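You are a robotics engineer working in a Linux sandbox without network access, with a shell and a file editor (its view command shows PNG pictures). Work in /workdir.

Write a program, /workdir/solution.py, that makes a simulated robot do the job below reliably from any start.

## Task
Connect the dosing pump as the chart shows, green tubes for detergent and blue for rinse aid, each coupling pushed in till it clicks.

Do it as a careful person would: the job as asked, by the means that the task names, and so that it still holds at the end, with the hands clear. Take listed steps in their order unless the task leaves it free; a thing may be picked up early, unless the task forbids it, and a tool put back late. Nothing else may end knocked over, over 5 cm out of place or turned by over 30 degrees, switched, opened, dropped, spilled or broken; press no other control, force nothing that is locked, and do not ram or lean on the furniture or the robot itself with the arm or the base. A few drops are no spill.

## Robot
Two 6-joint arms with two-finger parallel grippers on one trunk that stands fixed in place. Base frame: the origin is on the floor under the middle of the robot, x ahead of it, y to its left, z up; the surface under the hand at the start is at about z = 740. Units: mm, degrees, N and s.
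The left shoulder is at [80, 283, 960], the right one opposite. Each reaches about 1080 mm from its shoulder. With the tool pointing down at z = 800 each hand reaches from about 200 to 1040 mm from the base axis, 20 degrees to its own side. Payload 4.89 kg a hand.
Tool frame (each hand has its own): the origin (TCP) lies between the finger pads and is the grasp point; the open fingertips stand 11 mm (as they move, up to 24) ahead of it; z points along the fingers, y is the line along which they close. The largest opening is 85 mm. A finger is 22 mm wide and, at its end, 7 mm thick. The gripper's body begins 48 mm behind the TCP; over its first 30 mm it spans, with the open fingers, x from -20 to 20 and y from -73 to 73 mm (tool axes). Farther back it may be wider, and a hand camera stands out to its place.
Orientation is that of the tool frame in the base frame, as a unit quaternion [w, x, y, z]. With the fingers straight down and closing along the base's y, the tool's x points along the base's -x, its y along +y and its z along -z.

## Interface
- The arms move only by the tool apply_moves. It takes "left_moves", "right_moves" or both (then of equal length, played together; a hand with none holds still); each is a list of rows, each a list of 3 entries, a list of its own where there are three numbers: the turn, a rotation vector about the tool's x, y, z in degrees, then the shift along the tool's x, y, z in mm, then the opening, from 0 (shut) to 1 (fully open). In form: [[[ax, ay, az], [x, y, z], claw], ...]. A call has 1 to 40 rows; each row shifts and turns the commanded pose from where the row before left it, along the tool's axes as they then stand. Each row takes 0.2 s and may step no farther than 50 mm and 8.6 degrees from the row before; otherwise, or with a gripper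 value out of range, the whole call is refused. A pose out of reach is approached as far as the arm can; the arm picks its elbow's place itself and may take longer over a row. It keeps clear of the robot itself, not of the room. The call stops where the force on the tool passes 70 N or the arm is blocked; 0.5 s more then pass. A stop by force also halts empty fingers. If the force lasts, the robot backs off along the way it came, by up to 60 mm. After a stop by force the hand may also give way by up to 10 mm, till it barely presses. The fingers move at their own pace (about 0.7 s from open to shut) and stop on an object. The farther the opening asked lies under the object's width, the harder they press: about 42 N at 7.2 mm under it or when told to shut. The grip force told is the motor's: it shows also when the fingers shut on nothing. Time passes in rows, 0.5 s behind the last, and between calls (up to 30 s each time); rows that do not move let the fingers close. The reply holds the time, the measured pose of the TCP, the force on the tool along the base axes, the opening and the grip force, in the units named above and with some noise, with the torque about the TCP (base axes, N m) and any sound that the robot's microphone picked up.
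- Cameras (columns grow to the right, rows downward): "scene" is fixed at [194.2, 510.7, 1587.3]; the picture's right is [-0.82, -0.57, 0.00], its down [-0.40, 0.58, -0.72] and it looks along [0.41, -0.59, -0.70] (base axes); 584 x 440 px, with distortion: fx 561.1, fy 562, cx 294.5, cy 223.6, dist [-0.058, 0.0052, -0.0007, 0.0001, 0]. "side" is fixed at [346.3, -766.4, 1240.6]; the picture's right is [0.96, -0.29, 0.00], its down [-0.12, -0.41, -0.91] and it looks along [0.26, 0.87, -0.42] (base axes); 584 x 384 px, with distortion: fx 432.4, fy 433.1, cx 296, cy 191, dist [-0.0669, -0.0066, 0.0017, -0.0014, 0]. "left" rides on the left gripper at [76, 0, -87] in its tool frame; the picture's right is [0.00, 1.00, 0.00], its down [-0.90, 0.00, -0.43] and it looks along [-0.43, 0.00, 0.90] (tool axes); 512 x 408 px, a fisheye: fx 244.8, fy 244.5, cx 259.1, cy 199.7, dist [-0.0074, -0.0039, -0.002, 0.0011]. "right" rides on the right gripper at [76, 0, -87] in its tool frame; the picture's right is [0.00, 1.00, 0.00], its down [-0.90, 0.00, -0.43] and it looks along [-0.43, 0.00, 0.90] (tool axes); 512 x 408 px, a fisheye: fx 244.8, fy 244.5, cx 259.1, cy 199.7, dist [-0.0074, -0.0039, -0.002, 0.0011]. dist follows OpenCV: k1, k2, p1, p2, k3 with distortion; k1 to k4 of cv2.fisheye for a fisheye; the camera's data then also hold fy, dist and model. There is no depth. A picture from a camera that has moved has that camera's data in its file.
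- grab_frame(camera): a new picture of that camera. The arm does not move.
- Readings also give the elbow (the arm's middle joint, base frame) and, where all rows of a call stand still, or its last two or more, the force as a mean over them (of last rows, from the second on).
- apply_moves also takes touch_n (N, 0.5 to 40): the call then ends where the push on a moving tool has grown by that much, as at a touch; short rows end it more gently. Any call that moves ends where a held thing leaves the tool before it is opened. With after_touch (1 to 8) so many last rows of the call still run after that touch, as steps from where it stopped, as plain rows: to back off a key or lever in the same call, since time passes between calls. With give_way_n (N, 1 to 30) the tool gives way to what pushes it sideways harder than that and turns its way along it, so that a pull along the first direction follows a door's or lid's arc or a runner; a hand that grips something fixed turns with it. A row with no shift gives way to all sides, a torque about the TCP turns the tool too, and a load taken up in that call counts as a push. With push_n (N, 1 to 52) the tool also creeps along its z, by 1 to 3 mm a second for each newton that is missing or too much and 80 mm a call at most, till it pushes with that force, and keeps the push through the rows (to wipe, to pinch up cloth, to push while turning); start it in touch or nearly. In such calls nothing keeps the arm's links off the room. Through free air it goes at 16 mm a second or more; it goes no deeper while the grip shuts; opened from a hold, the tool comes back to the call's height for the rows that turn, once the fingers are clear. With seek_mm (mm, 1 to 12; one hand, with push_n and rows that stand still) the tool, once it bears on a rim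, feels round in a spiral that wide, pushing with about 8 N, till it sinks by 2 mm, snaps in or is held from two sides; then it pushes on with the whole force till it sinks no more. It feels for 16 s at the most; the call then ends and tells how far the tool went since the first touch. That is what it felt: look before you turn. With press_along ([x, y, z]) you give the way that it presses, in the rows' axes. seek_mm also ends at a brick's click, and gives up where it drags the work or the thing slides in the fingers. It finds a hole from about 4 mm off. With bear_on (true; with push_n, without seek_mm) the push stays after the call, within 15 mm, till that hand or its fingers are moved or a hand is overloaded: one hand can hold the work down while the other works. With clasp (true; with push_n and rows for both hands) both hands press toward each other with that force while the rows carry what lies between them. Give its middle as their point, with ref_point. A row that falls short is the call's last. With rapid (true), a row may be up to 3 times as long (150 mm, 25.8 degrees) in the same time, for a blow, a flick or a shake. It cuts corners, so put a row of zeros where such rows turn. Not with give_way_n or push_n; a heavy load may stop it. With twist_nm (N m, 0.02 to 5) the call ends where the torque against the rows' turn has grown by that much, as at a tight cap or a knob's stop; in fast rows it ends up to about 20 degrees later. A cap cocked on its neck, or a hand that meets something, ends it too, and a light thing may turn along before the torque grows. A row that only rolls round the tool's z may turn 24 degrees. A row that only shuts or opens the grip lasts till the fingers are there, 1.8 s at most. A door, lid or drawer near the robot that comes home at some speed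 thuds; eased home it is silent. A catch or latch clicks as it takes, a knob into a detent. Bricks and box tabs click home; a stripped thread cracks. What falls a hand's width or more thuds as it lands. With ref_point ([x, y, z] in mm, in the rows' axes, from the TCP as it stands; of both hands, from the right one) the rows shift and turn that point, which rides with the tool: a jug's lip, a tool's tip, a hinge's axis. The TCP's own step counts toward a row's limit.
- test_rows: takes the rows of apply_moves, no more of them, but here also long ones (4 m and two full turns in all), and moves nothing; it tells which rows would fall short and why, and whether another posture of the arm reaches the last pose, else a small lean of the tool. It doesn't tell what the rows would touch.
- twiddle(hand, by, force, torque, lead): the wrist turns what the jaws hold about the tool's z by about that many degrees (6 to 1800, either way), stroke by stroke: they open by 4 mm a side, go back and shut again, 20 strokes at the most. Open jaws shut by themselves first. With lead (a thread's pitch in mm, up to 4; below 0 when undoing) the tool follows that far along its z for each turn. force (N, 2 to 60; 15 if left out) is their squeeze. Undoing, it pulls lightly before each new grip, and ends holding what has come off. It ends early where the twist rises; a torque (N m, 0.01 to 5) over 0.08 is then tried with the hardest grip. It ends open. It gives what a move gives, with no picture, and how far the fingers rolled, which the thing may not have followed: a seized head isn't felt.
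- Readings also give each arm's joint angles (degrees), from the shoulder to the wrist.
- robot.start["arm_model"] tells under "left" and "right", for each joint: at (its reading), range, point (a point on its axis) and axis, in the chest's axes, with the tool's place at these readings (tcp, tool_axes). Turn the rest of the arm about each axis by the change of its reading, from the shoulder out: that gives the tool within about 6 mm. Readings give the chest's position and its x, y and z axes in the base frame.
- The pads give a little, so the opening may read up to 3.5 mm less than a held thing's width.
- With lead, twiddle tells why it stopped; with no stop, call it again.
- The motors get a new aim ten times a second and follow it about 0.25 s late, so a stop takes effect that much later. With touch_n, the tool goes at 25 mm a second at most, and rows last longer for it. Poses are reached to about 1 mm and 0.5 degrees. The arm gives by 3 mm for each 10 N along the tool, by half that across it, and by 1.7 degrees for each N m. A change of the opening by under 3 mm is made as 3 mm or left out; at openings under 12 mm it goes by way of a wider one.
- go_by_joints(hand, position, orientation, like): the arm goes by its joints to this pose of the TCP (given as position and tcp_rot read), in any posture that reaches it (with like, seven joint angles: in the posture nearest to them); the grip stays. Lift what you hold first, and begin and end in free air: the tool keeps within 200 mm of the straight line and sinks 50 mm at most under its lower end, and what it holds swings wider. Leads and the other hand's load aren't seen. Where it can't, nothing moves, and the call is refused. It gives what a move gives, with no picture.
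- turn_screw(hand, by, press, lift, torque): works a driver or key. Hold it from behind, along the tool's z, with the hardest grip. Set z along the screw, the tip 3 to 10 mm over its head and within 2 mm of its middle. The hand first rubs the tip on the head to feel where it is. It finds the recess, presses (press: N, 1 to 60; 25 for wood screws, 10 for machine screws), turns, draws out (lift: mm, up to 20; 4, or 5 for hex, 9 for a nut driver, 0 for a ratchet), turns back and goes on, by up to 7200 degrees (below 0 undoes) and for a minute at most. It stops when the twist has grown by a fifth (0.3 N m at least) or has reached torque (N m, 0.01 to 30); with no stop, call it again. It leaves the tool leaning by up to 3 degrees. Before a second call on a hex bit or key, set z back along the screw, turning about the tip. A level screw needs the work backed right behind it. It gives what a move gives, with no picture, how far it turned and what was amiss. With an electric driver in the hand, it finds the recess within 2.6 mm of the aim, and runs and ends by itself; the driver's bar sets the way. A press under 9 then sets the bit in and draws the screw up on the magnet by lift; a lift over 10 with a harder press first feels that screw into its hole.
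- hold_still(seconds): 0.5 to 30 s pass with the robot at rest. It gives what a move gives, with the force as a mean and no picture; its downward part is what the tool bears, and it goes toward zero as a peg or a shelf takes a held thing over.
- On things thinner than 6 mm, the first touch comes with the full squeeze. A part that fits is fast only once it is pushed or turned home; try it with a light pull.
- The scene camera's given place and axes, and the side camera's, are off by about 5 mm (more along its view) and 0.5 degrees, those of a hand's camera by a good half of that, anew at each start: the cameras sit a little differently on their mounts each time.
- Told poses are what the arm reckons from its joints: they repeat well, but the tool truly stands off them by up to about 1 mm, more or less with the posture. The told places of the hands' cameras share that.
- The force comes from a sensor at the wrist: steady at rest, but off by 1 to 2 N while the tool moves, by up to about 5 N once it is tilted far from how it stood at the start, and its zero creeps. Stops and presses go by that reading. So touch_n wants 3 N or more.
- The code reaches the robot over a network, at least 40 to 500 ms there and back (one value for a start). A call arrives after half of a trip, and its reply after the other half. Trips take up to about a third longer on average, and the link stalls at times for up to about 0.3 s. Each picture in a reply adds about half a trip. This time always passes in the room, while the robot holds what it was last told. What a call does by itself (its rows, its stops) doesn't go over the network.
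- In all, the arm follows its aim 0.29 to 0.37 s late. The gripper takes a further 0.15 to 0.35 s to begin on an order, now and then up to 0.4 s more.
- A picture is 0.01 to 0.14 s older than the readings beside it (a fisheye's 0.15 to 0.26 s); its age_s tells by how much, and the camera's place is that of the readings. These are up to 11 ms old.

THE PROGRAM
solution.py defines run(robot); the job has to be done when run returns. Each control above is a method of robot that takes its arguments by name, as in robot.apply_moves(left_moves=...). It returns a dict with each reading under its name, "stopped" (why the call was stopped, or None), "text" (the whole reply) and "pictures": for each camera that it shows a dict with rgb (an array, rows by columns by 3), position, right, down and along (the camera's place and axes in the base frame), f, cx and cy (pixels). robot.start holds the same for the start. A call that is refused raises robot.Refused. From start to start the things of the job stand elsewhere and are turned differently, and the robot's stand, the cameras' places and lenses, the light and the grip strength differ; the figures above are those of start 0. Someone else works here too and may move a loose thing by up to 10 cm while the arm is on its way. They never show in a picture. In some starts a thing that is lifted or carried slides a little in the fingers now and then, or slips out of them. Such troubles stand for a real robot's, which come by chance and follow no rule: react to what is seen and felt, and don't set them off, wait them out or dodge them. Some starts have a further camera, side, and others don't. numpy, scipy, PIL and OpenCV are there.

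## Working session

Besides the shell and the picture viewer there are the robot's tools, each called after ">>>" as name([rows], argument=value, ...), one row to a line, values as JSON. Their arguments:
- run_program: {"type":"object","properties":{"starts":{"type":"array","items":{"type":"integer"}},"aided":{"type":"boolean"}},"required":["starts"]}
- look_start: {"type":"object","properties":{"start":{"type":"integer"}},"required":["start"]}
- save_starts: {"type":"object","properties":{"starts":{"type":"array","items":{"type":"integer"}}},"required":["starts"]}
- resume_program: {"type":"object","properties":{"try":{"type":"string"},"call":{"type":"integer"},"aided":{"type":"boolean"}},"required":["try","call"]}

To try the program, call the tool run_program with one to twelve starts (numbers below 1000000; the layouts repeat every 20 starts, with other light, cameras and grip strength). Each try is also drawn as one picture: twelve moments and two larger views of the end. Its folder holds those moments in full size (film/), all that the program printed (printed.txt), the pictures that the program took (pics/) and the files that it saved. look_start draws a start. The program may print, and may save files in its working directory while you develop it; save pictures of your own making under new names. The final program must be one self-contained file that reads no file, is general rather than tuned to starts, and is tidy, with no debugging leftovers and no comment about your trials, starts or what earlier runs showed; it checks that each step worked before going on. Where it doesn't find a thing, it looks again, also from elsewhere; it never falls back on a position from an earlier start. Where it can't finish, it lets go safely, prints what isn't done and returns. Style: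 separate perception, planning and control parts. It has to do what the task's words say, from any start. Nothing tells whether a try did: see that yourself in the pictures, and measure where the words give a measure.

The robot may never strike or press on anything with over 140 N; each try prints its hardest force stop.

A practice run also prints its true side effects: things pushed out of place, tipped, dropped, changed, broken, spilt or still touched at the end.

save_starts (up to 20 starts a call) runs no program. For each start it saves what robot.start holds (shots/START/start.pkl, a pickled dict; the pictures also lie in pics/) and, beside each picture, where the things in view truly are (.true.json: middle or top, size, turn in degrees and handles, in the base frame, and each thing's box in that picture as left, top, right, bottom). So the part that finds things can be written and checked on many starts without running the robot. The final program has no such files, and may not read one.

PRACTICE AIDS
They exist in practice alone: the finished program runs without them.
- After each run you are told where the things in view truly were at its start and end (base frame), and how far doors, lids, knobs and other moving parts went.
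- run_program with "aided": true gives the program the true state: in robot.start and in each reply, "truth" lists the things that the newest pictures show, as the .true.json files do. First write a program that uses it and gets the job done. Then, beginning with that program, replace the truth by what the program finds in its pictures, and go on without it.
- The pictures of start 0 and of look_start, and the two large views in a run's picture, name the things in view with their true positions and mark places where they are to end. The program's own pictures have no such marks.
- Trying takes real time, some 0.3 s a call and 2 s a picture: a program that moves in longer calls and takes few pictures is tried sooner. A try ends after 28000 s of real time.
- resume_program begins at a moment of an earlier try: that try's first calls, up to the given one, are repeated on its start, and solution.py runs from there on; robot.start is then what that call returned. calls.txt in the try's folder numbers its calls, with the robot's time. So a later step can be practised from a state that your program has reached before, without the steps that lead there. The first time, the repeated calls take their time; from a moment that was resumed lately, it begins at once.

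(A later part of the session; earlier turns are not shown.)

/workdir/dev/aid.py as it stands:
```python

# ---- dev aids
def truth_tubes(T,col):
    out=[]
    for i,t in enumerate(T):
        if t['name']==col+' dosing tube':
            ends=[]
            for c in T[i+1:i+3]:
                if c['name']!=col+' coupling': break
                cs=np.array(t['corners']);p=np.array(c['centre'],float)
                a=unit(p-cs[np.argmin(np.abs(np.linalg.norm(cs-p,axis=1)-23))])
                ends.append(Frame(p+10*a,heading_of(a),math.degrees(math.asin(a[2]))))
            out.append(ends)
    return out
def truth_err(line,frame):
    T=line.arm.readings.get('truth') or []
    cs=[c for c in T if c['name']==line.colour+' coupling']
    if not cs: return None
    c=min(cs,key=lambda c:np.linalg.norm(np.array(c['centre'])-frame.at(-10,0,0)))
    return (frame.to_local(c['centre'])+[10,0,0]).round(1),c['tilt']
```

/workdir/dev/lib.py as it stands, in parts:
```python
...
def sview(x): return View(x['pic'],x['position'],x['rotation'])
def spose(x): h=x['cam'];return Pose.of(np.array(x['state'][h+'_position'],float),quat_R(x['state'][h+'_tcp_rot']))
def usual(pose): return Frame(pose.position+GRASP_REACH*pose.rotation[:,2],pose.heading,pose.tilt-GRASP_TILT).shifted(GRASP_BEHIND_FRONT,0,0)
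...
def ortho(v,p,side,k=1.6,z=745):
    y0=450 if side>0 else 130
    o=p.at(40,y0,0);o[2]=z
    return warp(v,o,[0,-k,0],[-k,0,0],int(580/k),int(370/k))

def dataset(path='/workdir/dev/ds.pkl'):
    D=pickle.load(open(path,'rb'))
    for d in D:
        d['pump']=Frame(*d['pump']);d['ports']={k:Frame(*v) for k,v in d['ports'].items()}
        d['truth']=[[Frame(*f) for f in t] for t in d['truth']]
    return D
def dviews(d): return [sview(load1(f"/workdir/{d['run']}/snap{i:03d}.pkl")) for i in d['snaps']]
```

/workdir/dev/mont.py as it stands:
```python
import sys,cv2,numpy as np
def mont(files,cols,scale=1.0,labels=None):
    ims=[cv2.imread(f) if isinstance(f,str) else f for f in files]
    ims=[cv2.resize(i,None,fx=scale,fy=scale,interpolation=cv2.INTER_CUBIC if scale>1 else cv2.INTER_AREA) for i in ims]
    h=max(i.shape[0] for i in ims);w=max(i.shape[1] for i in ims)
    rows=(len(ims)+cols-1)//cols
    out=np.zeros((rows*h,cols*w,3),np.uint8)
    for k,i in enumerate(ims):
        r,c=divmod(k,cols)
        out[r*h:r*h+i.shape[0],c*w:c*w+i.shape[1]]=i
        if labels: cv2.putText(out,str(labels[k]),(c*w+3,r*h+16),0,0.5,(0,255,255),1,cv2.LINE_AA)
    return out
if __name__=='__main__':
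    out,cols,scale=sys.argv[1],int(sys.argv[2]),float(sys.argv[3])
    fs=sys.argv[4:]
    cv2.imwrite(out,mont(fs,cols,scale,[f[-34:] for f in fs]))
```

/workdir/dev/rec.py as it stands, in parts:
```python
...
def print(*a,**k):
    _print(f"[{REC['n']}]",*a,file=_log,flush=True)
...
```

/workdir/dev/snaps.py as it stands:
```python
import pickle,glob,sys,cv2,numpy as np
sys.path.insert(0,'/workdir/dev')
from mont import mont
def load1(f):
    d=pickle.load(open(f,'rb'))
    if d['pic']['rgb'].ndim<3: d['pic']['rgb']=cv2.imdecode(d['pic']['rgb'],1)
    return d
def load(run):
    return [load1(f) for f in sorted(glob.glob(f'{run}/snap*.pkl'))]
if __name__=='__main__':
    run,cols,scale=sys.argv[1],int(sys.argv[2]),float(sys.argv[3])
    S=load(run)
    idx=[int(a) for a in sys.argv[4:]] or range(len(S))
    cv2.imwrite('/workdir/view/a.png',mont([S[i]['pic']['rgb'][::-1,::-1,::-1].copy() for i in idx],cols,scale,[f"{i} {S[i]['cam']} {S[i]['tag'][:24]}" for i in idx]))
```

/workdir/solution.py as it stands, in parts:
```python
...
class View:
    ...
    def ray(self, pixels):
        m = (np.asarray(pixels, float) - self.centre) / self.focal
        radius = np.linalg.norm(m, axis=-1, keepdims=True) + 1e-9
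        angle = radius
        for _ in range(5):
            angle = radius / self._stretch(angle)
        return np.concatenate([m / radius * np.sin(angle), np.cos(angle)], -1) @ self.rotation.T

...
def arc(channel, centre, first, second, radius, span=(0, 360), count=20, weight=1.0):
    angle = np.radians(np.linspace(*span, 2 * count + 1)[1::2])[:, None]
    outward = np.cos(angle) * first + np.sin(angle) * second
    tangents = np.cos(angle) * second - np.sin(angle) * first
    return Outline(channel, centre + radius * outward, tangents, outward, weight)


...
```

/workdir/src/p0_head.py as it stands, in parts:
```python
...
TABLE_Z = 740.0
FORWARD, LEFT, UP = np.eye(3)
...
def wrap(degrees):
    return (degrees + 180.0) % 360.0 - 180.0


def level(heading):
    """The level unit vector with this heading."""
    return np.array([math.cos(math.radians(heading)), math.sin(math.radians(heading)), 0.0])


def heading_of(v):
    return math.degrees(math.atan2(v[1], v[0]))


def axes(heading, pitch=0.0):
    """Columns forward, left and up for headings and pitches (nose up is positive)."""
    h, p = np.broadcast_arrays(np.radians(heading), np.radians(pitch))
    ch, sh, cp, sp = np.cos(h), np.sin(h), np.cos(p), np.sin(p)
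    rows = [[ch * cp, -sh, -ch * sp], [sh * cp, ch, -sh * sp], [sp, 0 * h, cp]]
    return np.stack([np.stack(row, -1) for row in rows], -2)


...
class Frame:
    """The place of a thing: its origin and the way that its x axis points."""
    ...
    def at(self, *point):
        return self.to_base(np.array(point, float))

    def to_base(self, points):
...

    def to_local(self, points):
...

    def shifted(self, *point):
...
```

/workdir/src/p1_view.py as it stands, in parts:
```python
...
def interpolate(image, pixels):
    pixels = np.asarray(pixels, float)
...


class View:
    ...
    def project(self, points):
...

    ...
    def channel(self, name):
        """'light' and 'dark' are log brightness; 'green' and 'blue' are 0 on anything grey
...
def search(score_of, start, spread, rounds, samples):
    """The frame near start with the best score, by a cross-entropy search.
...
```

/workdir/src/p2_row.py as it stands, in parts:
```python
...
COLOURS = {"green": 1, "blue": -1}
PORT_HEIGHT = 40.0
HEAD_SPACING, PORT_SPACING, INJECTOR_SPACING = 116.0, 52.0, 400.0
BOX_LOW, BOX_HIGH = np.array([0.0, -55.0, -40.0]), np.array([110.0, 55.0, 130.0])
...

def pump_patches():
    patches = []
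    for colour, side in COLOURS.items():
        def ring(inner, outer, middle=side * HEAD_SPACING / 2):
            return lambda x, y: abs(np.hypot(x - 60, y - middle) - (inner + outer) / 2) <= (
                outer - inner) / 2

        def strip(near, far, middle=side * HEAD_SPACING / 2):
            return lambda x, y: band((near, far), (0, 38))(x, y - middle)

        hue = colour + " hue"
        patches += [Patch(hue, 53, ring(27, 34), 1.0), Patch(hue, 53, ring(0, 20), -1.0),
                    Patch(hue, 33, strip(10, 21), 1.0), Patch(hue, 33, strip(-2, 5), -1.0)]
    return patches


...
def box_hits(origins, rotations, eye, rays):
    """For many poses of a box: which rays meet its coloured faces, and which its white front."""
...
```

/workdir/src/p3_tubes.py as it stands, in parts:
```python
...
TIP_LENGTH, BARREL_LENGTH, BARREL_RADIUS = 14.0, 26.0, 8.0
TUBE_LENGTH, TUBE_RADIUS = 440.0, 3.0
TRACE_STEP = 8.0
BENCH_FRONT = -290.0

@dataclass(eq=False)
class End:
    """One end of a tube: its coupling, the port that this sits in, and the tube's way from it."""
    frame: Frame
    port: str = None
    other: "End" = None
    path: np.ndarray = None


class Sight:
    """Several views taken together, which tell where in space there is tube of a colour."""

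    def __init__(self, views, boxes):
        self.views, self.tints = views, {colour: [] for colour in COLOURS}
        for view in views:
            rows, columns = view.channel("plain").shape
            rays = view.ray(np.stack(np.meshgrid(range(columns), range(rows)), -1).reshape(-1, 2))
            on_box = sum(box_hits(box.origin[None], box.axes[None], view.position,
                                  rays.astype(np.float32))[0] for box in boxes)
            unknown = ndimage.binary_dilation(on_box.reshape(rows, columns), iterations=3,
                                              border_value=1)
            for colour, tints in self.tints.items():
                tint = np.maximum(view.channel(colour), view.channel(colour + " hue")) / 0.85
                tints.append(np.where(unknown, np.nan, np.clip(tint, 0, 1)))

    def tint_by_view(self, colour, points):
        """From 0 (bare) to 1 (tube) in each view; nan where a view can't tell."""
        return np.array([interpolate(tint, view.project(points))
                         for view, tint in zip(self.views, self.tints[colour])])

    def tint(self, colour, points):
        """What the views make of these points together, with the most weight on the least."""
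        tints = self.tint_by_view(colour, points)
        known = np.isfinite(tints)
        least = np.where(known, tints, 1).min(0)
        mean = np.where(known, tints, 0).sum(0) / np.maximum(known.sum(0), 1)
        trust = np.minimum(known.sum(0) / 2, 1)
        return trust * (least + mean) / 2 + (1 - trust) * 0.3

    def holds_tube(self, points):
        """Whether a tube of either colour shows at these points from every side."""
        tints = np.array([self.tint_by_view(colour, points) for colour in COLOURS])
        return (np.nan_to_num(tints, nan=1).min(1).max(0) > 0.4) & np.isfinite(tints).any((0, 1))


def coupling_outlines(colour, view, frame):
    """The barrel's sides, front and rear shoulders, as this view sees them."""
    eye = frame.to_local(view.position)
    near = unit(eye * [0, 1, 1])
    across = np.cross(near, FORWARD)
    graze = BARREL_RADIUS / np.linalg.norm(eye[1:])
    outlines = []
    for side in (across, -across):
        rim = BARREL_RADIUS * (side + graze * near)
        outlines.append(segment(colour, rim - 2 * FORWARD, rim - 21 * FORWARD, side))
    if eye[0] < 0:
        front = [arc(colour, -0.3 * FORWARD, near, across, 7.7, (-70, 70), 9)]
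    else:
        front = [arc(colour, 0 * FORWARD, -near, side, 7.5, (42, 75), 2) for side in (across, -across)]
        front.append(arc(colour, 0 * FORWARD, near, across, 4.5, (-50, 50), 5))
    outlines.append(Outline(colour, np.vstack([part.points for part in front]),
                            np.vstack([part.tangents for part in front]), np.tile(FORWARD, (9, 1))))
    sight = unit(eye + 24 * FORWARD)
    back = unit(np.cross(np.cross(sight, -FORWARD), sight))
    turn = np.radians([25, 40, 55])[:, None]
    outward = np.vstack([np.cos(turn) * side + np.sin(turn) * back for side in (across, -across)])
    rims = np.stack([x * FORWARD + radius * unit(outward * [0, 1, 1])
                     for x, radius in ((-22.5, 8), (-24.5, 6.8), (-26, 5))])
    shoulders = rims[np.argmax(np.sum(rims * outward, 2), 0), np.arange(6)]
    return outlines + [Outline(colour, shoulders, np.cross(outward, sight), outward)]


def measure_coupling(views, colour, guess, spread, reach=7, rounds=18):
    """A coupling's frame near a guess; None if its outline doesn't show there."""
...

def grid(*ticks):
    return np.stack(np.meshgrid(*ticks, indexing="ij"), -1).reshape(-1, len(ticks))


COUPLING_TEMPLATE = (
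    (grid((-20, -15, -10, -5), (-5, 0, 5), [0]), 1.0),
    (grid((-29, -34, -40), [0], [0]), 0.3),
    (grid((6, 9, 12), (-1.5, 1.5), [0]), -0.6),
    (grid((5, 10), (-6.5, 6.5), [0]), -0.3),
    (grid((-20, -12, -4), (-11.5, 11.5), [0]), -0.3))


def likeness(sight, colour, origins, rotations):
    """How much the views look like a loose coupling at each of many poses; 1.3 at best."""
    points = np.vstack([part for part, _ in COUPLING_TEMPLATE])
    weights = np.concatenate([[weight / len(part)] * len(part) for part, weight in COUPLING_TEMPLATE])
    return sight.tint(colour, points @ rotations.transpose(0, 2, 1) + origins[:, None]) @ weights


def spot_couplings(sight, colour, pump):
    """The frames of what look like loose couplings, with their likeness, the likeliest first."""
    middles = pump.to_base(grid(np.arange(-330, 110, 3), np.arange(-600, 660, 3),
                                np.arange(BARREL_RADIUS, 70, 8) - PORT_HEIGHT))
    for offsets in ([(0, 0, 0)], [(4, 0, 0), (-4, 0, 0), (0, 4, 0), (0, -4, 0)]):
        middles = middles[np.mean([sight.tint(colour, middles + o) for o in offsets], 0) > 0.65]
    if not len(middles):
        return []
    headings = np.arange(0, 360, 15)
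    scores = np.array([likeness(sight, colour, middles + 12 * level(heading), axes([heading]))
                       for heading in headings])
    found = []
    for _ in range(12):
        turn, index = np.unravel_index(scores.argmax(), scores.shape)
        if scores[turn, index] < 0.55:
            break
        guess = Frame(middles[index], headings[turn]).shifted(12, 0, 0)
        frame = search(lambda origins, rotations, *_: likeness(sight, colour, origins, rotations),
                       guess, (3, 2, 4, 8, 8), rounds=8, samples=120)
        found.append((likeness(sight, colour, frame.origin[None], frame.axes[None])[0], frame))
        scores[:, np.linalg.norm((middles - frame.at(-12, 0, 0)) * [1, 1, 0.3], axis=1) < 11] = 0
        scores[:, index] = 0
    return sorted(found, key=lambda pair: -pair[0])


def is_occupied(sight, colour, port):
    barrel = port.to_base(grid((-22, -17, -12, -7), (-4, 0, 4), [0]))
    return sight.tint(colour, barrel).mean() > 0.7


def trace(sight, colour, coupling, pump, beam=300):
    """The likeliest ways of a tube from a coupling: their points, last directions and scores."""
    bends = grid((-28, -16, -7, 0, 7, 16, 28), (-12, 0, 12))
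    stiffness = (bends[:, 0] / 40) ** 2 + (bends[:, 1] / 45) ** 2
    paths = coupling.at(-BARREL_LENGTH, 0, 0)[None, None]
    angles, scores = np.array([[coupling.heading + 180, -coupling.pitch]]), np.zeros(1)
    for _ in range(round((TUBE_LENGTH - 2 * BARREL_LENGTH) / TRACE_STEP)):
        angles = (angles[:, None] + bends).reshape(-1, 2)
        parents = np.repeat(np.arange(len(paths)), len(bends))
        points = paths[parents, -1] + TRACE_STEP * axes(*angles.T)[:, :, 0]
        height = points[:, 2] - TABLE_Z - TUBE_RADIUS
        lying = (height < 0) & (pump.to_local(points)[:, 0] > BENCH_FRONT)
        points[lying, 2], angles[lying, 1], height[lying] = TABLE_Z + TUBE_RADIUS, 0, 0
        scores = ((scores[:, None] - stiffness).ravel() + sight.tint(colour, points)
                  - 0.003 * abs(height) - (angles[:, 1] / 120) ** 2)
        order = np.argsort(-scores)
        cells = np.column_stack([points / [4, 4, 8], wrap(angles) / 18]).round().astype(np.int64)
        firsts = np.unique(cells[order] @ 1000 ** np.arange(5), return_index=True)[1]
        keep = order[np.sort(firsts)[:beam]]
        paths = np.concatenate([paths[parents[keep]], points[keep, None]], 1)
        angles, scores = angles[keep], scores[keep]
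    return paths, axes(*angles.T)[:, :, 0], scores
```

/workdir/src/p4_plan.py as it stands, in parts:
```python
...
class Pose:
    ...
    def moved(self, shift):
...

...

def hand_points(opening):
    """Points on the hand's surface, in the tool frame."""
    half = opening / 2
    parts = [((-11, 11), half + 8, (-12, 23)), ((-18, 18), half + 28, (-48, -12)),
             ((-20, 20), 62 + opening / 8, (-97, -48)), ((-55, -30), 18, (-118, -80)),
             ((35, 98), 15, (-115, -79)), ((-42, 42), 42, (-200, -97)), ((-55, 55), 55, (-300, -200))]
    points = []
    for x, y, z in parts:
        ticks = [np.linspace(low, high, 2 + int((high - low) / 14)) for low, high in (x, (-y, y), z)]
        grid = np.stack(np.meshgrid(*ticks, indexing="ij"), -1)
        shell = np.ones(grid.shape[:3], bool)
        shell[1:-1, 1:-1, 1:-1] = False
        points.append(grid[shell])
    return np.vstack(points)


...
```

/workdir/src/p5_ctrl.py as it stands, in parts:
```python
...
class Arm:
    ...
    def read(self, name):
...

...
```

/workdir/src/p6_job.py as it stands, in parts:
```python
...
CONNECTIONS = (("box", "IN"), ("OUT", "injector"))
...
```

```bash
cd /workdir && python3 - <<'E'
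s=open('src/p3_tubes.py').read()
a=s.index('class Sight:');b=s.index('def coupling_outlines')
s=s[:a]+'''class Sight:
    """Several views taken together, which tell where in space there is tube of a colour."""

    def __init__(self, views, pump, boxes):
        self.views, self.pump = views, pump
        self.solids = obstacles(pump, boxes)
        self.tints = {colour: [] for colour in COLOURS}
        for view in views:
            rows, columns = view.channel("plain").shape
            rays = view.ray(grid(range(rows), range(columns))[:, ::-1]).astype(np.float32)
            on_box = sum(box_hits(box.origin[None], box.axes[None], view.position, rays)[0]
                         for box in boxes)
            unknown = ndimage.binary_dilation(on_box.reshape(rows, columns), iterations=3,
                                              border_value=1)
            for colour, tints in self.tints.items():
                tint = np.maximum(view.channel(colour), view.channel(colour + " hue")) / 0.85
                tints.append(np.where(unknown, np.nan, np.clip(tint, 0, 1)))

    def tint(self, colour, points):
        """From 0 (bare) to 1 (tube): the least and the mean that the views make of these points."""
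        tints = np.array([interpolate(tint, view.project(points))
                          for view, tint in zip(self.views, self.tints[colour])])
        known = np.isfinite(tints)
        least = np.where(known, tints, 1).min(0)
        mean = np.where(known, tints, 0).sum(0) / np.maximum(known.sum(0), 1)
        trust = np.minimum(known.sum(0) / 2, 1)
        return trust * np.array([least, mean]) + (1 - trust) * 0.3

    def support(self, colour, points):
        return self.tint(colour, points).mean(0)

    def in_solid(self, points, margin):
        return np.min([block.distance(points) for block in self.solids], 0) < margin

    def holds_tube(self, points):
        """Whether a tube of either colour shows at these points from every side."""
        return np.max([self.tint(colour, points)[0] for colour in COLOURS], 0) > 0.4


'''+s[b:]
a=s.index('def grid(');b=s.index('def is_occupied')
s=s[:a]+'''COUPLING_TEMPLATE = (
    (grid((-20, -15, -10, -5), (-5, 0, 5), [0]), 1.0),
    (grid((-29, -34, -40), [0], [0]), 0.3),
    (grid((6, 9, 12), (-1.5, 1.5), [0]), -0.8),
    (grid((5, 10), (-6.5, 6.5), [0]), -0.3),
    (grid((-20, -12, -4), (-11.5, 11.5), [0]), -0.3))


def likeness(sight, colour, origins, rotations):
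    """How much the views look like a loose coupling at each of many poses; 1.3 at best."""
    score = -0.003 * abs(origins[:, 2] - TABLE_Z - BARREL_RADIUS) - 0.3 * rotations[:, 2, 0] ** 2
    for part, weight in COUPLING_TEMPLATE:
        least, mean = sight.tint(colour, part @ rotations.transpose(0, 2, 1) + origins[:, None])
        score = score + weight * ((least + mean) / 2 if weight > 0 else mean).mean(1)
    return score


def spot_couplings(sight, colour):
    """The frames of what look like loose couplings, with their likeness, the likeliest first."""
    middles = sight.pump.to_base(grid(np.arange(-330, 110, 3), np.arange(-600, 660, 3),
                                      np.arange(BARREL_RADIUS, 70, 8) - PORT_HEIGHT))
    for offsets in ([(0, 0, 0)], [(4, 0, 0), (-4, 0, 0), (0, 4, 0), (0, -4, 0)]):
        middles = middles[np.mean([sight.support(colour, middles + o) for o in offsets], 0) > 0.65]
    middles = middles[~sight.in_solid(middles, 4)]
    headings = np.arange(0, 360, 15)
    scores = np.array([likeness(sight, colour, middles + 12 * level(heading), axes([heading]))
                       for heading in headings])
    found = []
    while scores.size and scores.max() > 0.6 and len(found) < 10:
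        turn, index = np.unravel_index(scores.argmax(), scores.shape)
        guess = Frame(middles[index], headings[turn]).shifted(12, 0, 0)
        frame = search(lambda origins, rotations, *_: likeness(sight, colour, origins, rotations),
                       guess, (3, 2, 4, 8, 8), rounds=8, samples=120)
        if all(np.linalg.norm((other.at(-12, 0, 0) - frame.at(-12, 0, 0))[:2]) > 12 for _, other in found):
            found.append((likeness(sight, colour, frame.origin[None], frame.axes[None])[0], frame))
        scores[:, np.linalg.norm((middles - middles[index]) * [1, 1, 0.3], axis=1) < 11] = 0
    return sorted(found, key=lambda pair: -pair[0])


'''+s[b:]
s=s.replace("return sight.tint(colour, barrel).mean() > 0.7","return sight.support(colour, barrel).mean() > 0.7")
s=s.replace("def trace(sight, colour, coupling, pump, beam=300)","def trace(sight, colour, coupling, beam=300)").replace("(pump.to_local(points)[:, 0] > BENCH","(sight.pump.to_local(points)[:, 0] > BENCH")
s=s.replace('''.ravel() + sight.tint(colour, points)
                  - 0.003''','''.ravel() + sight.support(colour, points)
                  - sight.in_solid(points, -3) - 0.003''')
open('src/p3_tubes.py','w').write(s)
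s=open('src/p0_head.py').read()
s=s.replace('''def axes(heading''','''def grid(*ticks):
    """Every combination of these coordinates, as rows."""
    return np.stack(np.meshgrid(*ticks, indexing="ij"), -1).reshape(-1, len(ticks))


def axes(heading''')
s+='''

@dataclass
class Block:
    """A box-shaped solid, by its limits in some frame."""
    frame: Frame
    low: tuple
    high: tuple

    def distance(self, points):
        local = self.frame.to_local(points)
        outside = np.maximum(self.low - local, local - self.high)
        return np.linalg.norm(np.maximum(outside, 0), axis=-1) + np.minimum(outside.max(-1), 0)
'''
open('src/p0_head.py','w').write(s)
s=open('src/p4_plan.py').read()
a=s.index('@dataclass\nclass Block');b=s.index('def hand_points')
s=s[:a]+s[b:]
open('src/p4_plan.py','w').write(s)
s=open('src/p2_row.py').read()
s=s.replace('''def pump_patches''','''def obstacles(pump, boxes):
    """The pump, the injectors, the rail and chart behind them, the bench's left wall, the boxes."""
    injectors = [Block(pump.shifted(0, side * INJECTOR_SPACING / 2, 0), (0, -24, -40), (114, 24, 33))
                 for side in (1, -1)]
    return [Block(pump, (0, -113, -40), (114, 113, 34)), Block(pump, (24, -94, 0), (96, 94, 56)),
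            *injectors, Block(pump, (112, -520, -40), (135, 520, 20)),
            Block(pump, (125, -270, -40), (330, 270, 240)),
            Block(pump, (-900, 655, -800), (600, 800, 1200)),
            *(Block(box, BOX_LOW, BOX_HIGH) for box in boxes)]


def pump_patches''')
open('src/p2_row.py','w').write(s)
E
cat > dev/t5.py <<'E'
from lib import *
D=dataset();T=[];Fp=[];t0=time.time();out=[]
for k,d in enumerate(D[::int(sys.argv[1])]):
    V=dviews(d);c=d['col'];S=Sight(V,d['pump'],[d['ports']['box']]);tag=f"{k} {d['run'][14:]}/{d['snaps'][0]}"
    found=spot_couplings(S,c)
    F=[f for t in d['truth'] for f in t]
    occ={n for n,p in d['ports'].items() if is_occupied(S,c,p)}
    tocc={n for n,p in d['ports'].items() if any(np.linalg.norm(p.origin-f.origin)<8 for f in F)}
    if occ!=tocc: out.append(f'OCC {tag} {occ^tocc}')
    found=[(s,f) for s,f in found if not any(np.linalg.norm(f.at(-12,0,0)-d['ports'][n].at(-12,0,0))<16 for n in occ)]
    used=set()
    for f in F:
        if any(np.linalg.norm(p.origin-f.origin)<8 for p in d['ports'].values()): continue
        m=[(i,s,g) for i,(s,g) in enumerate(found) if np.linalg.norm(g.origin-f.origin)<12 and abs(wrap(g.heading-f.heading))<35]
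        if not m: out.append(f"MISS {tag} {d['pump'].to_local(f.origin).round()}");continue
        i,s,g=m[0];used.add(i);T.append([s,*f.to_local(g.origin),wrap(g.heading-f.heading),g.pitch])
        if s<0.95: out.append(f"low {tag} {s:.2f}")
    for i,(s,g) in enumerate(found):
        if i not in used:
            Fp.append(s)
            if s>1.0: out.append(f"FP {tag} {d['pump'].to_local(g.origin).round()} {s:.2f}")
print(len(out),'; '.join(out[:60]))
T=np.array(T);print(len(T),T.mean(0).round(2),T.std(0).round(2),np.percentile(T[:,0],[1,5,20,50]).round(2));print(len(Fp),np.percentile(Fp,[50,80,95,99]).round(2),time.time()-t0)
E
python3 dev/t5.py 1
```

```text
51 MISS 7 0/43 [-143.  145.  -29.]; MISS 8 0/48 [-41. 110. -30.]; OCC 9 0/53 {'OUT'}; MISS 9 0/53 [-15.  28.  10.]; MISS 9 0/53 [-10.  19. -30.]; FP 12 12/17 [-178. -199.  -31.] 1.00; FP 13 12/21 [-178. -199.  -31.] 1.02; FP 20 13/8 [-166. -221.  -29.] 1.02; MISS 33 14/28 [-58. 120. -29.]; MISS 33 14/28 [-31. 115. -30.]; FP 33 14/28 [-67. 129. -32.] 1.09; FP 33 14/28 [-24. 118. -36.] 1.06; MISS 34 14/33 [-30. 115. -30.]; FP 34 14/33 [-39. 115. -33.] 1.09; MISS 35 14/38 [-30. 115. -30.]; FP 35 14/38 [-44. 115. -28.] 1.09; FP 46 17/7 [ -48. -223.  -31.] 1.02; OCC 48 17/16 {'IN'}; MISS 48 17/16 [ -2. -33.   9.]; MISS 54 18/20 [-140. -164.  -33.]; FP 54 18/20 [-144. -194.  -33.] 1.09; FP 54 18/20 [-179. -172.  -32.] 1.09; FP 54 18/20 [-132. -171.  -30.] 1.08; FP 55 18/24 [-180. -174.  -33.] 1.07; FP 55 18/24 [-145. -197.  -33.] 1.07; FP 56 18/28 [-179. -172.  -33.] 1.06; FP 56 18/28 [-145. -198.  -32.] 1.06; MISS 65 3/22 [-10. -26. -31.]; MISS 75 4/25 [-192. -182.  -33.]; FP 75 4/25 [-181. -192.  -26.] 1.09; FP 75 4/25 [-199. -212.  -32.] 1.05; MISS 76 4/29 [-192. -182.  -33.]; FP 76 4/29 [-180. -192.  -27.] 1.08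; FP 76 4/29 [-199. -212.  -31.] 1.05; FP 76 4/29 [-226. -188.  -32.] 1.05; MISS 80 6/22 [-343. -210. -224.]; MISS 81 6/24 [-343. -210. -224.]; MISS 82 6/31 [-131.   76.  -32.]; FP 82 6/31 [-128.   63.  -32.] 1.23; MISS 83 6/36 [-71. -65. -32.]; MISS 83 6/36 [-13. -74. -32.]; MISS 84 6/41 [-71. -65. -32.]; MISS 84 6/41 [-13. -74. -32.]; MISS 92 8/22 [-12. -71. -31.]; MISS 95 8/40 [-193.  218.  -31.]; FP 95 8/40 [-209.  219.  -26.] 1.01; MISS 96 8/43 [-193.  218.  -31.]; MISS 97 8/46 [-193.  218.  -31.]; FP 97 8/46 [-207.  218.  -30.] 1.01; low 107 2/47 0.90; low 107 2/47 0.93
251 [ 1.2   1.88  0.04  0.4  -0.76  0.55] [0.06 1.78 2.42 1.64 2.54 2.74] [1.03 1.1  1.16 1.21]
368 [0.9  0.94 1.02 1.09] 38.02046060562134
```

```bash
cd /workdir && cat >> src/p3_tubes.py <<'E'


def link(traced, coupling):
    """The traced way that best runs into the back of this coupling, and its score, 1 at best."""
    paths, directions, scores = traced
    gaps = np.linalg.norm((paths[:, -1] - coupling.at(-BARREL_LENGTH, 0, 0)) * [1, 1, 0.5], axis=1)
    scores = scores - 0.4 * np.maximum(gaps - 5, 0) - 6 * (1 - directions @ coupling.forward)
    return paths[scores.argmax()], scores.max() / paths.shape[1]
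E
cat > dev/t6.py <<'E'
from lib import *
D=dataset();out=[];t0=time.time()
import builtins
for k,d in list(enumerate(D))[::5]:
    V=dviews(d);c=d['col'];S=Sight(V,d['pump'],[d['ports']['box']])
    for t in d['truth']:
        if len(t)<2: continue
        paths,dirs,sc=trace(S,c,t[0]);p,s=link((paths,dirs,sc),t[1])
        e=t[1].to_local(p[-1])+[26,0,0]
        out.append(f'{k}:{s:.2f}/{sc.max()/49:.2f} {e.round()}')
print('; '.join(out),time.time()-t0)
E
python3 dev/t6.py
```

```text
0:0.41/0.81 [-52.   2.  -5.]; 0:0.43/0.87 [-58.  -3.  -5.]; 5:-1.65/0.66 [-285.  -30.    5.]; 5:0.22/0.64 [-51. -13.  -5.]; 10:0.44/0.86 [-55.   2.  -0.]; 10:0.41/0.88 [-62.   0.  -5.]; 15:0.37/0.85 [-64.  -1. -14.]; 15:0.35/0.85 [-62.  16.  -7.]; 20:0.45/0.82 [-51.   0.  -3.]; 20:0.39/0.86 [-62.   1.   2.]; 25:0.18/0.65 [-57. -19.  -5.]; 25:0.15/0.59 [-52. -23.   7.]; 30:0.35/0.82 [-62.  -4. -10.]; 30:0.33/0.73 [-52.  -2.  -5.]; 35:0.19/0.71 [-65. -16.  -9.]; 35:-2.20/0.40 [-181.  230.    1.]; 40:0.36/0.84 [-47.  30. -12.]; 40:0.37/0.84 [-59.  -4. -14.]; 45:0.80/0.84 [ 0. -0. -2.]; 45:0.33/0.85 [-65. -12.  -7.]; 50:0.27/0.77 [-65.  10. -14.]; 50:0.18/0.65 [-62.  -1.   3.]; 55:0.48/0.89 [-56.   1.  -5.]; 55:0.40/0.90 [-55.  19. -12.]; 60:0.69/0.70 [ 3. -3. -0.]; 60:0.17/0.67 [-65.  -5. -14.]; 65:0.34/0.84 [-61.  17. -14.]; 65:0.36/0.83 [-61.   7.  -5.]; 70:0.18/0.70 [-63. -24. -10.]; 70:0.24/0.77 [-66. -18.  -9.]; 75:0.44/0.85 [-54.  -0.  -3.]; 75:0.36/0.89 [-64.   8.  -6.]; 80:0.42/0.43 [ 6. -1.  3.]; 80:0.31/0.78 [-57.  16.  -7.]; 85:0.39/0.86 [-59.  -0.  -5.]; 85:0.33/0.76 [-57.  -4.  -5.]; 90:0.31/0.78 [-60. -10. -20.]; 90:0.19/0.64 [-57.   2.  -0.]; 95:0.25/0.69 [-59.   0.  -5.]; 95:0.23/0.82 [-70. -15. -10.]; 100:0.26/0.79 [-46.  39.  -7.]; 100:-0.76/0.55 [-137.   87.   30.]; 105:0.12/0.62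 [-63.   0.  -5.]; 105:0.21/0.67 [-60.  -5.   2.] 12.124418497085571
```

```bash
cd /workdir && sed -i 's/TUBE_LENGTH, TUBE_RADIUS = 440.0, 3.0/TUBE_LENGTH, TUBE_RADIUS = 500.0, 3.0/' src/p3_tubes.py && cat >> src/p3_tubes.py <<'E'


def see_ends(sight, colour, ports):
    """The ends of a colour's two tubes that show, each with the tube's way and its other end."""
    ends = [End(port, name) for name, port in ports.items() if is_occupied(sight, colour, port)]
    seated, merits = len(ends), [1.0] * len(ends)
    for score, frame in spot_couplings(sight, colour):
        apart = [np.linalg.norm(end.frame.at(-12, 0, 0) - frame.at(-12, 0, 0)) for end in ends[:seated]]
        if score > 0.9 and len(ends) < 7 and min(apart, default=99) > 16:
            ends.append(End(frame))
            merits.append(score - 1.08)
    traces = [trace(sight, colour, end.frame) for end in ends]
    ways = {(i, j): link(traces[i], ends[j].frame)
            for i, j in itertools.permutations(range(len(ends)), 2)}
    links = {}
    for i, j in itertools.combinations(range(len(ends)), 2):
        (forth, one), (back, other) = ways[i, j], ways[j, i]
        score = 0.75 * max(one, other) + 0.25 * max(min(one, other), 0.3)
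        if score > 0.5:
            links[i, j] = (forth if one > other else back[::-1], score - 0.45)

    def worth(pairs):
        linked = [index for pair in pairs for index in pair]
        if len(set(linked)) < len(linked):
            return -1, []
        rest = [index for index in range(len(ends)) if index not in linked and merits[index] > 0]
        chosen = linked + rest[:4 - len(linked)]
        total = sum(merits[index] for index in chosen) + sum(links[pair][1] for pair in pairs)
        if len(pairs) == 2:
            gaps = cKDTree(links[pairs[0]][0]).query(links[pairs[1]][0])[0]
            total -= 0.5 * np.mean(gaps < 5)
        return total, chosen

    pairs = max((pairs for count in range(3) for pairs in itertools.combinations(links, count)),
                key=lambda pairs: worth(pairs)[0])
    for end, (paths, _, scores) in zip(ends, traces):
        end.path = paths[scores.argmax()]
        shown = np.cumsum(sight.support(colour, end.path) - 0.45)
        end.path = end.path[:shown.argmax() + 1]
    for i, j in pairs:
        ends[i].other, ends[i].path = ends[j], links[i, j][0]
        ends[j].other, ends[j].path = ends[i], links[i, j][0][::-1]
    ends = [ends[index] for index in worth(pairs)[1]]
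    if len(pairs) == 1 and len(ends) == 4:
        ends[2].other, ends[3].other = ends[3], ends[2]
    return ends
E
cat >> dev/lib.py <<'E'
def show_ends(v,pump,side,ends,k=1.6):
    im=ortho(v,pump,side,k);y0=450 if side>0 else 130
    def px(P):
        P=np.atleast_2d(P);Q=v.position+(P-v.position)*((745-v.position[2])/(P[:,2]-v.position[2]))[:,None]
        o=pump.at(40,y0,0);return np.column_stack([(o[1]-Q[:,1])/k,(o[0]-Q[:,0])/k])
    cols=[(0,0,255),(0,255,255),(255,0,255),(255,255,0)];done={}
    for e in ends:
        c=done.get(id(e.other)) or cols[len(set(done.values()))];done[id(e)]=c
        cv2.polylines(im,[(px(e.path)*16).astype(np.int32)],False,c,1,cv2.LINE_AA,4)
        a,b=px([e.frame.at(-26,0,0),e.frame.at(14,0,0)]).astype(int).tolist();cv2.arrowedLine(im,a,b,c,1,cv2.LINE_AA,tipLength=.3)
    return im
E
cat > dev/t7.py <<'E'
from lib import *
D=dataset();out=[];t0=time.time();ims=[];labs=[];ok=0
idx=[int(a) for a in sys.argv[1:]] or range(len(D))
for k in idx:
    d=D[k];V=dviews(d);c=d['col'];S=Sight(V,d['pump'],[d['ports']['box']])
    E=see_ends(S,c,d['ports']);bad=''
    near=lambda f:[e for e in E if np.linalg.norm(e.frame.origin-f.origin)<14]
    for t in d['truth']:
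        m=[near(f) for f in t]
        if not all(m): bad+='M'
        elif len(t)==2 and m[0][0].other is not m[1][0]: bad+='P' if m[0][0].other or m[1][0].other else 'u'
    F=[f for t in d['truth'] for f in t]
    if len(F)==4: bad+='F'*sum(min(np.linalg.norm(e.frame.origin-f.origin) for f in F)>14 for e in E)
    if bad or len(sys.argv)>1: ims.append(show_ends(V[0],d['pump'],COLOURS[c],E));labs.append(f"{k} {d['run'][14:]}/{d['snaps'][0]} {bad}")
print(len(D),labs,time.time()-t0)
cv2.imwrite('view/a.png',mont(ims[:24],4,1,labs))
E
python3 dev/t7.py
```

```text
110 ['7 0/43 M', '8 0/48 uM', '9 0/53 PMF', '33 14/28 M', '35 14/38 MF', '65 3/22 M', '75 4/25 MF', '76 4/29 MF', '80 6/22 M', '81 6/24 M', '83 6/36 M', '84 6/41 M', '92 8/22 M', '95 8/40 M', '96 8/43 M', '107 2/47 M'] 213.8432493209839
```

View /workdir/view/a.png

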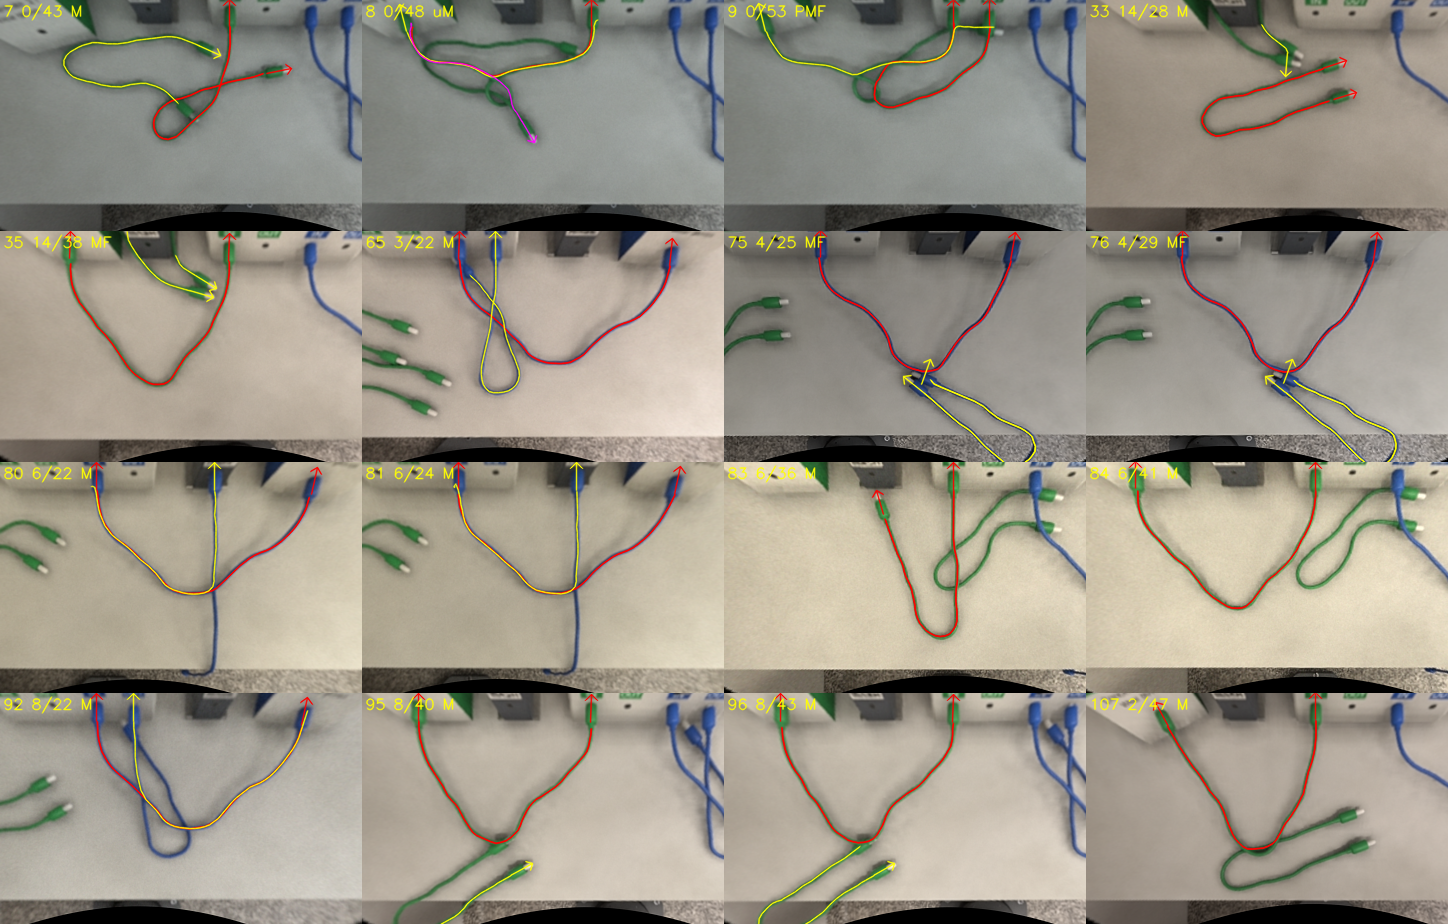

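```bash
cd /workdir && cat > dev/t8.py <<'E'
from lib import *
R=[]
for run in sorted(glob.glob('runs/010_*'))[:]:
    S=load(run)
    for i,x in enumerate(S[:-1]):
        y=S[i+1]
        if x['tag'].startswith('pick') and y['tag'].startswith('pick') and spose(x).position[2]>spose(y).position[2]+50:
            c='green' if x['cam']=='left' else 'blue'
            u=usual(spose(y).moved(-35*UP));u.origin[2]=748;u.pitch=0
            cs=[t for t in y['state']['truth'] if t['name']==c+' coupling']
            if not cs: continue
            t=min(cs,key=lambda t:np.linalg.norm(np.array(t['centre'])-u.at(-10,0,0)))
            V=[sview(x),sview(y)]
            f=measure_coupling(V,c,u,(3,2,3,4,4));g=measure_coupling(V,c,u,(3,2,0,4,0));h=measure_coupling(V[:1],c,u,(3,2,0,4,0))
            if f and g and h: R.append([t['centre'][2],t['tilt'],*(f.to_local(t['centre'])+[10,0,0]),f.pitch,*(g.to_local(t['centre'])+[10,0,0])[:2],*(h.to_local(t['centre'])+[10,0,0])[:2],f.origin[2]])
R=np.array(R);np.set_printoptions(suppress=True,linewidth=150,precision=1)
m=R[:,0]<749;print(m.sum(),R[m].mean(0),R[m].std(0),R[m].max(0),sep='\n');print(R[~m])
E
python3 dev/t8.py
```

```text
70
[748.   89.9   1.9   0.   -0.4   1.3   1.6   0.    1.5   0.  748.6]
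[0.  0.4 1.  0.5 0.9 2.5 0.8 0.5 0.8 0.6 0.9]
[748.   90.    5.2   1.3   1.4   7.6   3.6   1.3   3.4   1.6 754. ]
[[749.   87.    2.3   0.2   1.2  -1.    2.4   0.2   2.3   0.2 747.7]
 [749.   86.    1.5  -0.    0.7  -0.2   1.1   0.    1.    0.  748.3]
 [749.   87.    3.6   0.1  -0.3  -2.1   2.2   0.1   2.4   0.2 749. ]]
```

```bash
cd /workdir && mv src/p5_ctrl.py src/p6_ctrl.py && mv src/p6_job.py dev/old_job.py && python3 - <<'E'
s=open('src/p3_tubes.py').read()
s=s.replace('''    """One end of a tube: its coupling, the port that this sits in, and the tube's way from it."""
    frame: Frame
    port: str = None
    other: "End" = None
    path: np.ndarray = None
''','''    """One end of a tube: its coupling, the port that this sits in, the tube's way from it and
    its other end. Where the coupling doesn't show, the frame is where the tube is lost."""
    frame: Frame
    port: str = None
    path: np.ndarray = None
    other: "End" = None
    shown: bool = True

    @classmethod
    def lost(cls, path, other=None):
        heading = heading_of(path[0] - path[min(2, len(path) - 1)])
        return cls(Frame(path[0], heading).shifted(BARREL_LENGTH, 0, 0), None, path, other, False)

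    @property
    def curl(self):
        """1 if the tube bends round to the coupling's left, else -1."""
        steps = np.diff(self.path, axis=0)
        return 1 if np.cross(steps[:-1], steps[1:])[:, 2].sum() < 0 else -1
''')
s=s.replace('''            for colour, tints in self.tints.items():
                tint = np.maximum(view.channel(colour), view.channel(colour + " hue")) / 0.85
                tints.append(np.where(unknown, np.nan, np.clip(tint, 0, 1)))
''','''            raw = {colour: np.maximum(view.channel(colour), view.channel(colour + " hue"))
                   for colour in COLOURS}
            for colour, other in itertools.permutations(COLOURS):
                tinted = raw[colour][(raw[colour] > 0.3) & ~unknown]
                full = np.clip(np.percentile(tinted, 70), 0.55, 0.9) if len(tinted) else 0.85
                self.tints[colour].append(np.where(unknown | (raw[other] > 0.35), np.nan,
                                                   np.clip(raw[colour] / full, 0, 1)))
''')
s=s.replace("rim - 2 * FORWARD, rim - 21 * FORWARD","rim - 3.7 * FORWARD, rim - 22.7 * FORWARD").replace("arc(colour, -0.3 * FORWARD, near","arc(colour, -2 * FORWARD, near").replace("arc(colour, 0 * FORWARD,","arc(colour, -FORWARD,")
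s=s.replace("((-22.5, 8), (-24.5, 6.8), (-26, 5))","((-24.2, 8), (-26.2, 6.8), (-27.7, 5))")
s=s.replace('''def trace(sight, colour, coupling, beam=300):
    """The likeliest ways of a tube from a coupling: their points, last directions and scores."""''','''def trace(sight, colour, coupling, taken=(), beam=300):
    """The likeliest ways of a tube from a coupling, shy of the points that other tubes have
    taken: the ways' points, their last directions and their scores."""
    others = cKDTree(np.reshape(taken, (-1, 3)))''')
s=s.replace('''                  - sight.in_solid(points, -3) - 0.003 * abs(height) - (angles[:, 1] / 120) ** 2)''','''                  - sight.in_solid(points, -3) - 0.7 * (others.query(points)[0] < 6)
                  - 0.003 * abs(height) - (angles[:, 1] / 120) ** 2)''')
a=s.index('def see_ends')
s=s[:a]+'''def follow_tube(sight, colour, coupling, taken):
    """A tube's way from a coupling, for as far as it shows."""
    paths, _, scores = trace(sight, colour, coupling, taken)
    path = paths[scores.argmax()]
    return path[:max(np.cumsum(sight.support(colour, path) - 0.45).argmax() + 1, 3)]


def stray_tube(sight, colour, taken):
    """The way of a piece of tube that no coupling led to; None if there is none."""
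    points = sight.pump.to_base(grid(np.arange(BENCH_FRONT, 110, 3), np.arange(-600, 660, 3),
                                     [TUBE_RADIUS - PORT_HEIGHT]))
    points = points[sight.tint(colour, points)[0] > 0.5]
    points = points[~sight.in_solid(points, 3) & (cKDTree(taken).query(points)[0] > 18)]
    if len(points) < 15:
        return None
    start = points[np.linalg.norm(points - points.mean(0), axis=1).argmax()]
    near = points[np.linalg.norm(points - start, axis=1) < 30].mean(0)
    return follow_tube(sight, colour, End.lost(np.array([start, near])).frame, taken)


def find_links(sight, colour, ends):
    """For the pairs of ends that a tube may join: its way, and how well that is borne out."""
    traces = [trace(sight, colour, end.frame) for end in ends]
    links = {}
    for i, j in itertools.combinations(range(len(ends)), 2):
        (forth, one), (back, other) = link(traces[i], ends[j].frame), link(traces[j], ends[i].frame)
        score = 0.75 * max(one, other) + 0.25 * max(min(one, other), 0.3)
        if (ends[i].port, ends[j].port) in PARTNER.items():
            score = max(score, 0.45) + 0.12
        if score > 0.52:
            links[ends[i], ends[j]] = (forth if one > other else back[::-1], score - 0.45)
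    return links


def likeliest_tubes(merits, links):
    """The linked pairs, two at most, and the lone ends that best explain what shows."""
    def lone_ends(pairs):
        rest = [end for end in merits if merits[end] > 0 and not any(end in pair for pair in pairs)]
        return rest[:4 - 2 * len(pairs)]

    def worth(pairs):
        total = sum(merits[end] for end in itertools.chain(lone_ends(pairs), *pairs))
        if len(pairs) == 2:
            total -= 0.5 * np.mean(cKDTree(links[pairs[0]][0]).query(links[pairs[1]][0])[0] < 5)
        return total + sum(links[pair][1] for pair in pairs)

    pairs = max((pairs for count in range(3) for pairs in itertools.combinations(links, count)
                 if len(set(itertools.chain(*pairs))) == 2 * count), key=worth)
    return pairs, lone_ends(pairs)


def points_of(ends):
    """Points along the tubes and couplings of these ends."""
    barrels = [end.frame.to_base(grid((-18, -10, -2), [0], [0])) for end in ends if end.shown]
    return np.vstack([np.empty((0, 3)), *barrels, *(end.path for end in ends)])


def see_ends(sight, colour, ports):
    """The ends of a colour's tubes, each with the tube's way from it and its other end."""
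    merits = {End(port, name): 1.0 for name, port in ports.items() if is_occupied(sight, colour, port)}
    barrels = cKDTree(np.reshape([end.frame.at(-12, 0, 0) for end in merits], (-1, 3)))
    for score, frame in spot_couplings(sight, colour):
        if score > 0.85 and len(merits) < 7 and barrels.query(frame.at(-12, 0, 0))[0] > 16:
            merits[End(frame)] = score - 1.08
    links = find_links(sight, colour, list(merits))
    pairs, lone = likeliest_tubes(merits, links)
    ends = []
    for one, other in pairs:
        one.other, one.path = other, links[one, other][0]
        other.other, other.path = one, one.path[::-1]
        ends += [one, other]
    taken = points_of(ends)
    for end in lone:
        end.path = follow_tube(sight, colour, end.frame, taken)
    if len(pairs) == 1 and len(lone) == 2:
        lone[0].other, lone[1].other = lone[::-1]
        return ends + lone
    for end in lone:
        end.other = End.lost(end.path[::-1], end)
        ends += [end, end.other]
    path = stray_tube(sight, colour, points_of(ends)) if len(ends) < 4 else None
    if path is not None:
        end = End.lost(path)
        end.other = End.lost(path[::-1], end)
        ends += [end, end.other]
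    return ends
'''
open('src/p3_tubes.py','w').write(s)
s=open('src/p2_row.py').read()
s=s.replace('''PORT_HEIGHT = 40.0''','''CONNECTIONS = (("box", "IN"), ("injector", "OUT"))
PARTNER = {one: other for pair in CONNECTIONS for one, other in (pair, pair[::-1])}
PORT_HEIGHT = 40.0''')
open('src/p2_row.py','w').write(s)
s=open('dev/t7.py').read()
s=s.replace("for e in E if np.linalg","for e in E if e.shown and np.linalg").replace("if m[0][0].other or m[1][0].other else","if m[0][0].other.shown or m[1][0].other.shown else").replace(">14 for e in E)",">14 for e in E if e.shown)")
open('dev/t7.py','w').write(s)
s=open('dev/lib.py').read()
s=s.replace("a,b=px([e.frame.at(-26","if not e.shown: continue\n        a,b=px([e.frame.at(-26")
open('dev/lib.py','w').write(s)
E
python3 dev/t7.py
```

```text
110 ['8 0/48 MF', '9 0/53 PMF', '35 14/38 MF', '65 3/22 M', '75 4/25 MF', '76 4/29 MF', '80 6/22 M', '81 6/24 M', '83 6/36 M', '84 6/41 M', '92 8/22 M', '95 8/40 M', '96 8/43 MF', '107 2/47 M'] 283.20018553733826
```

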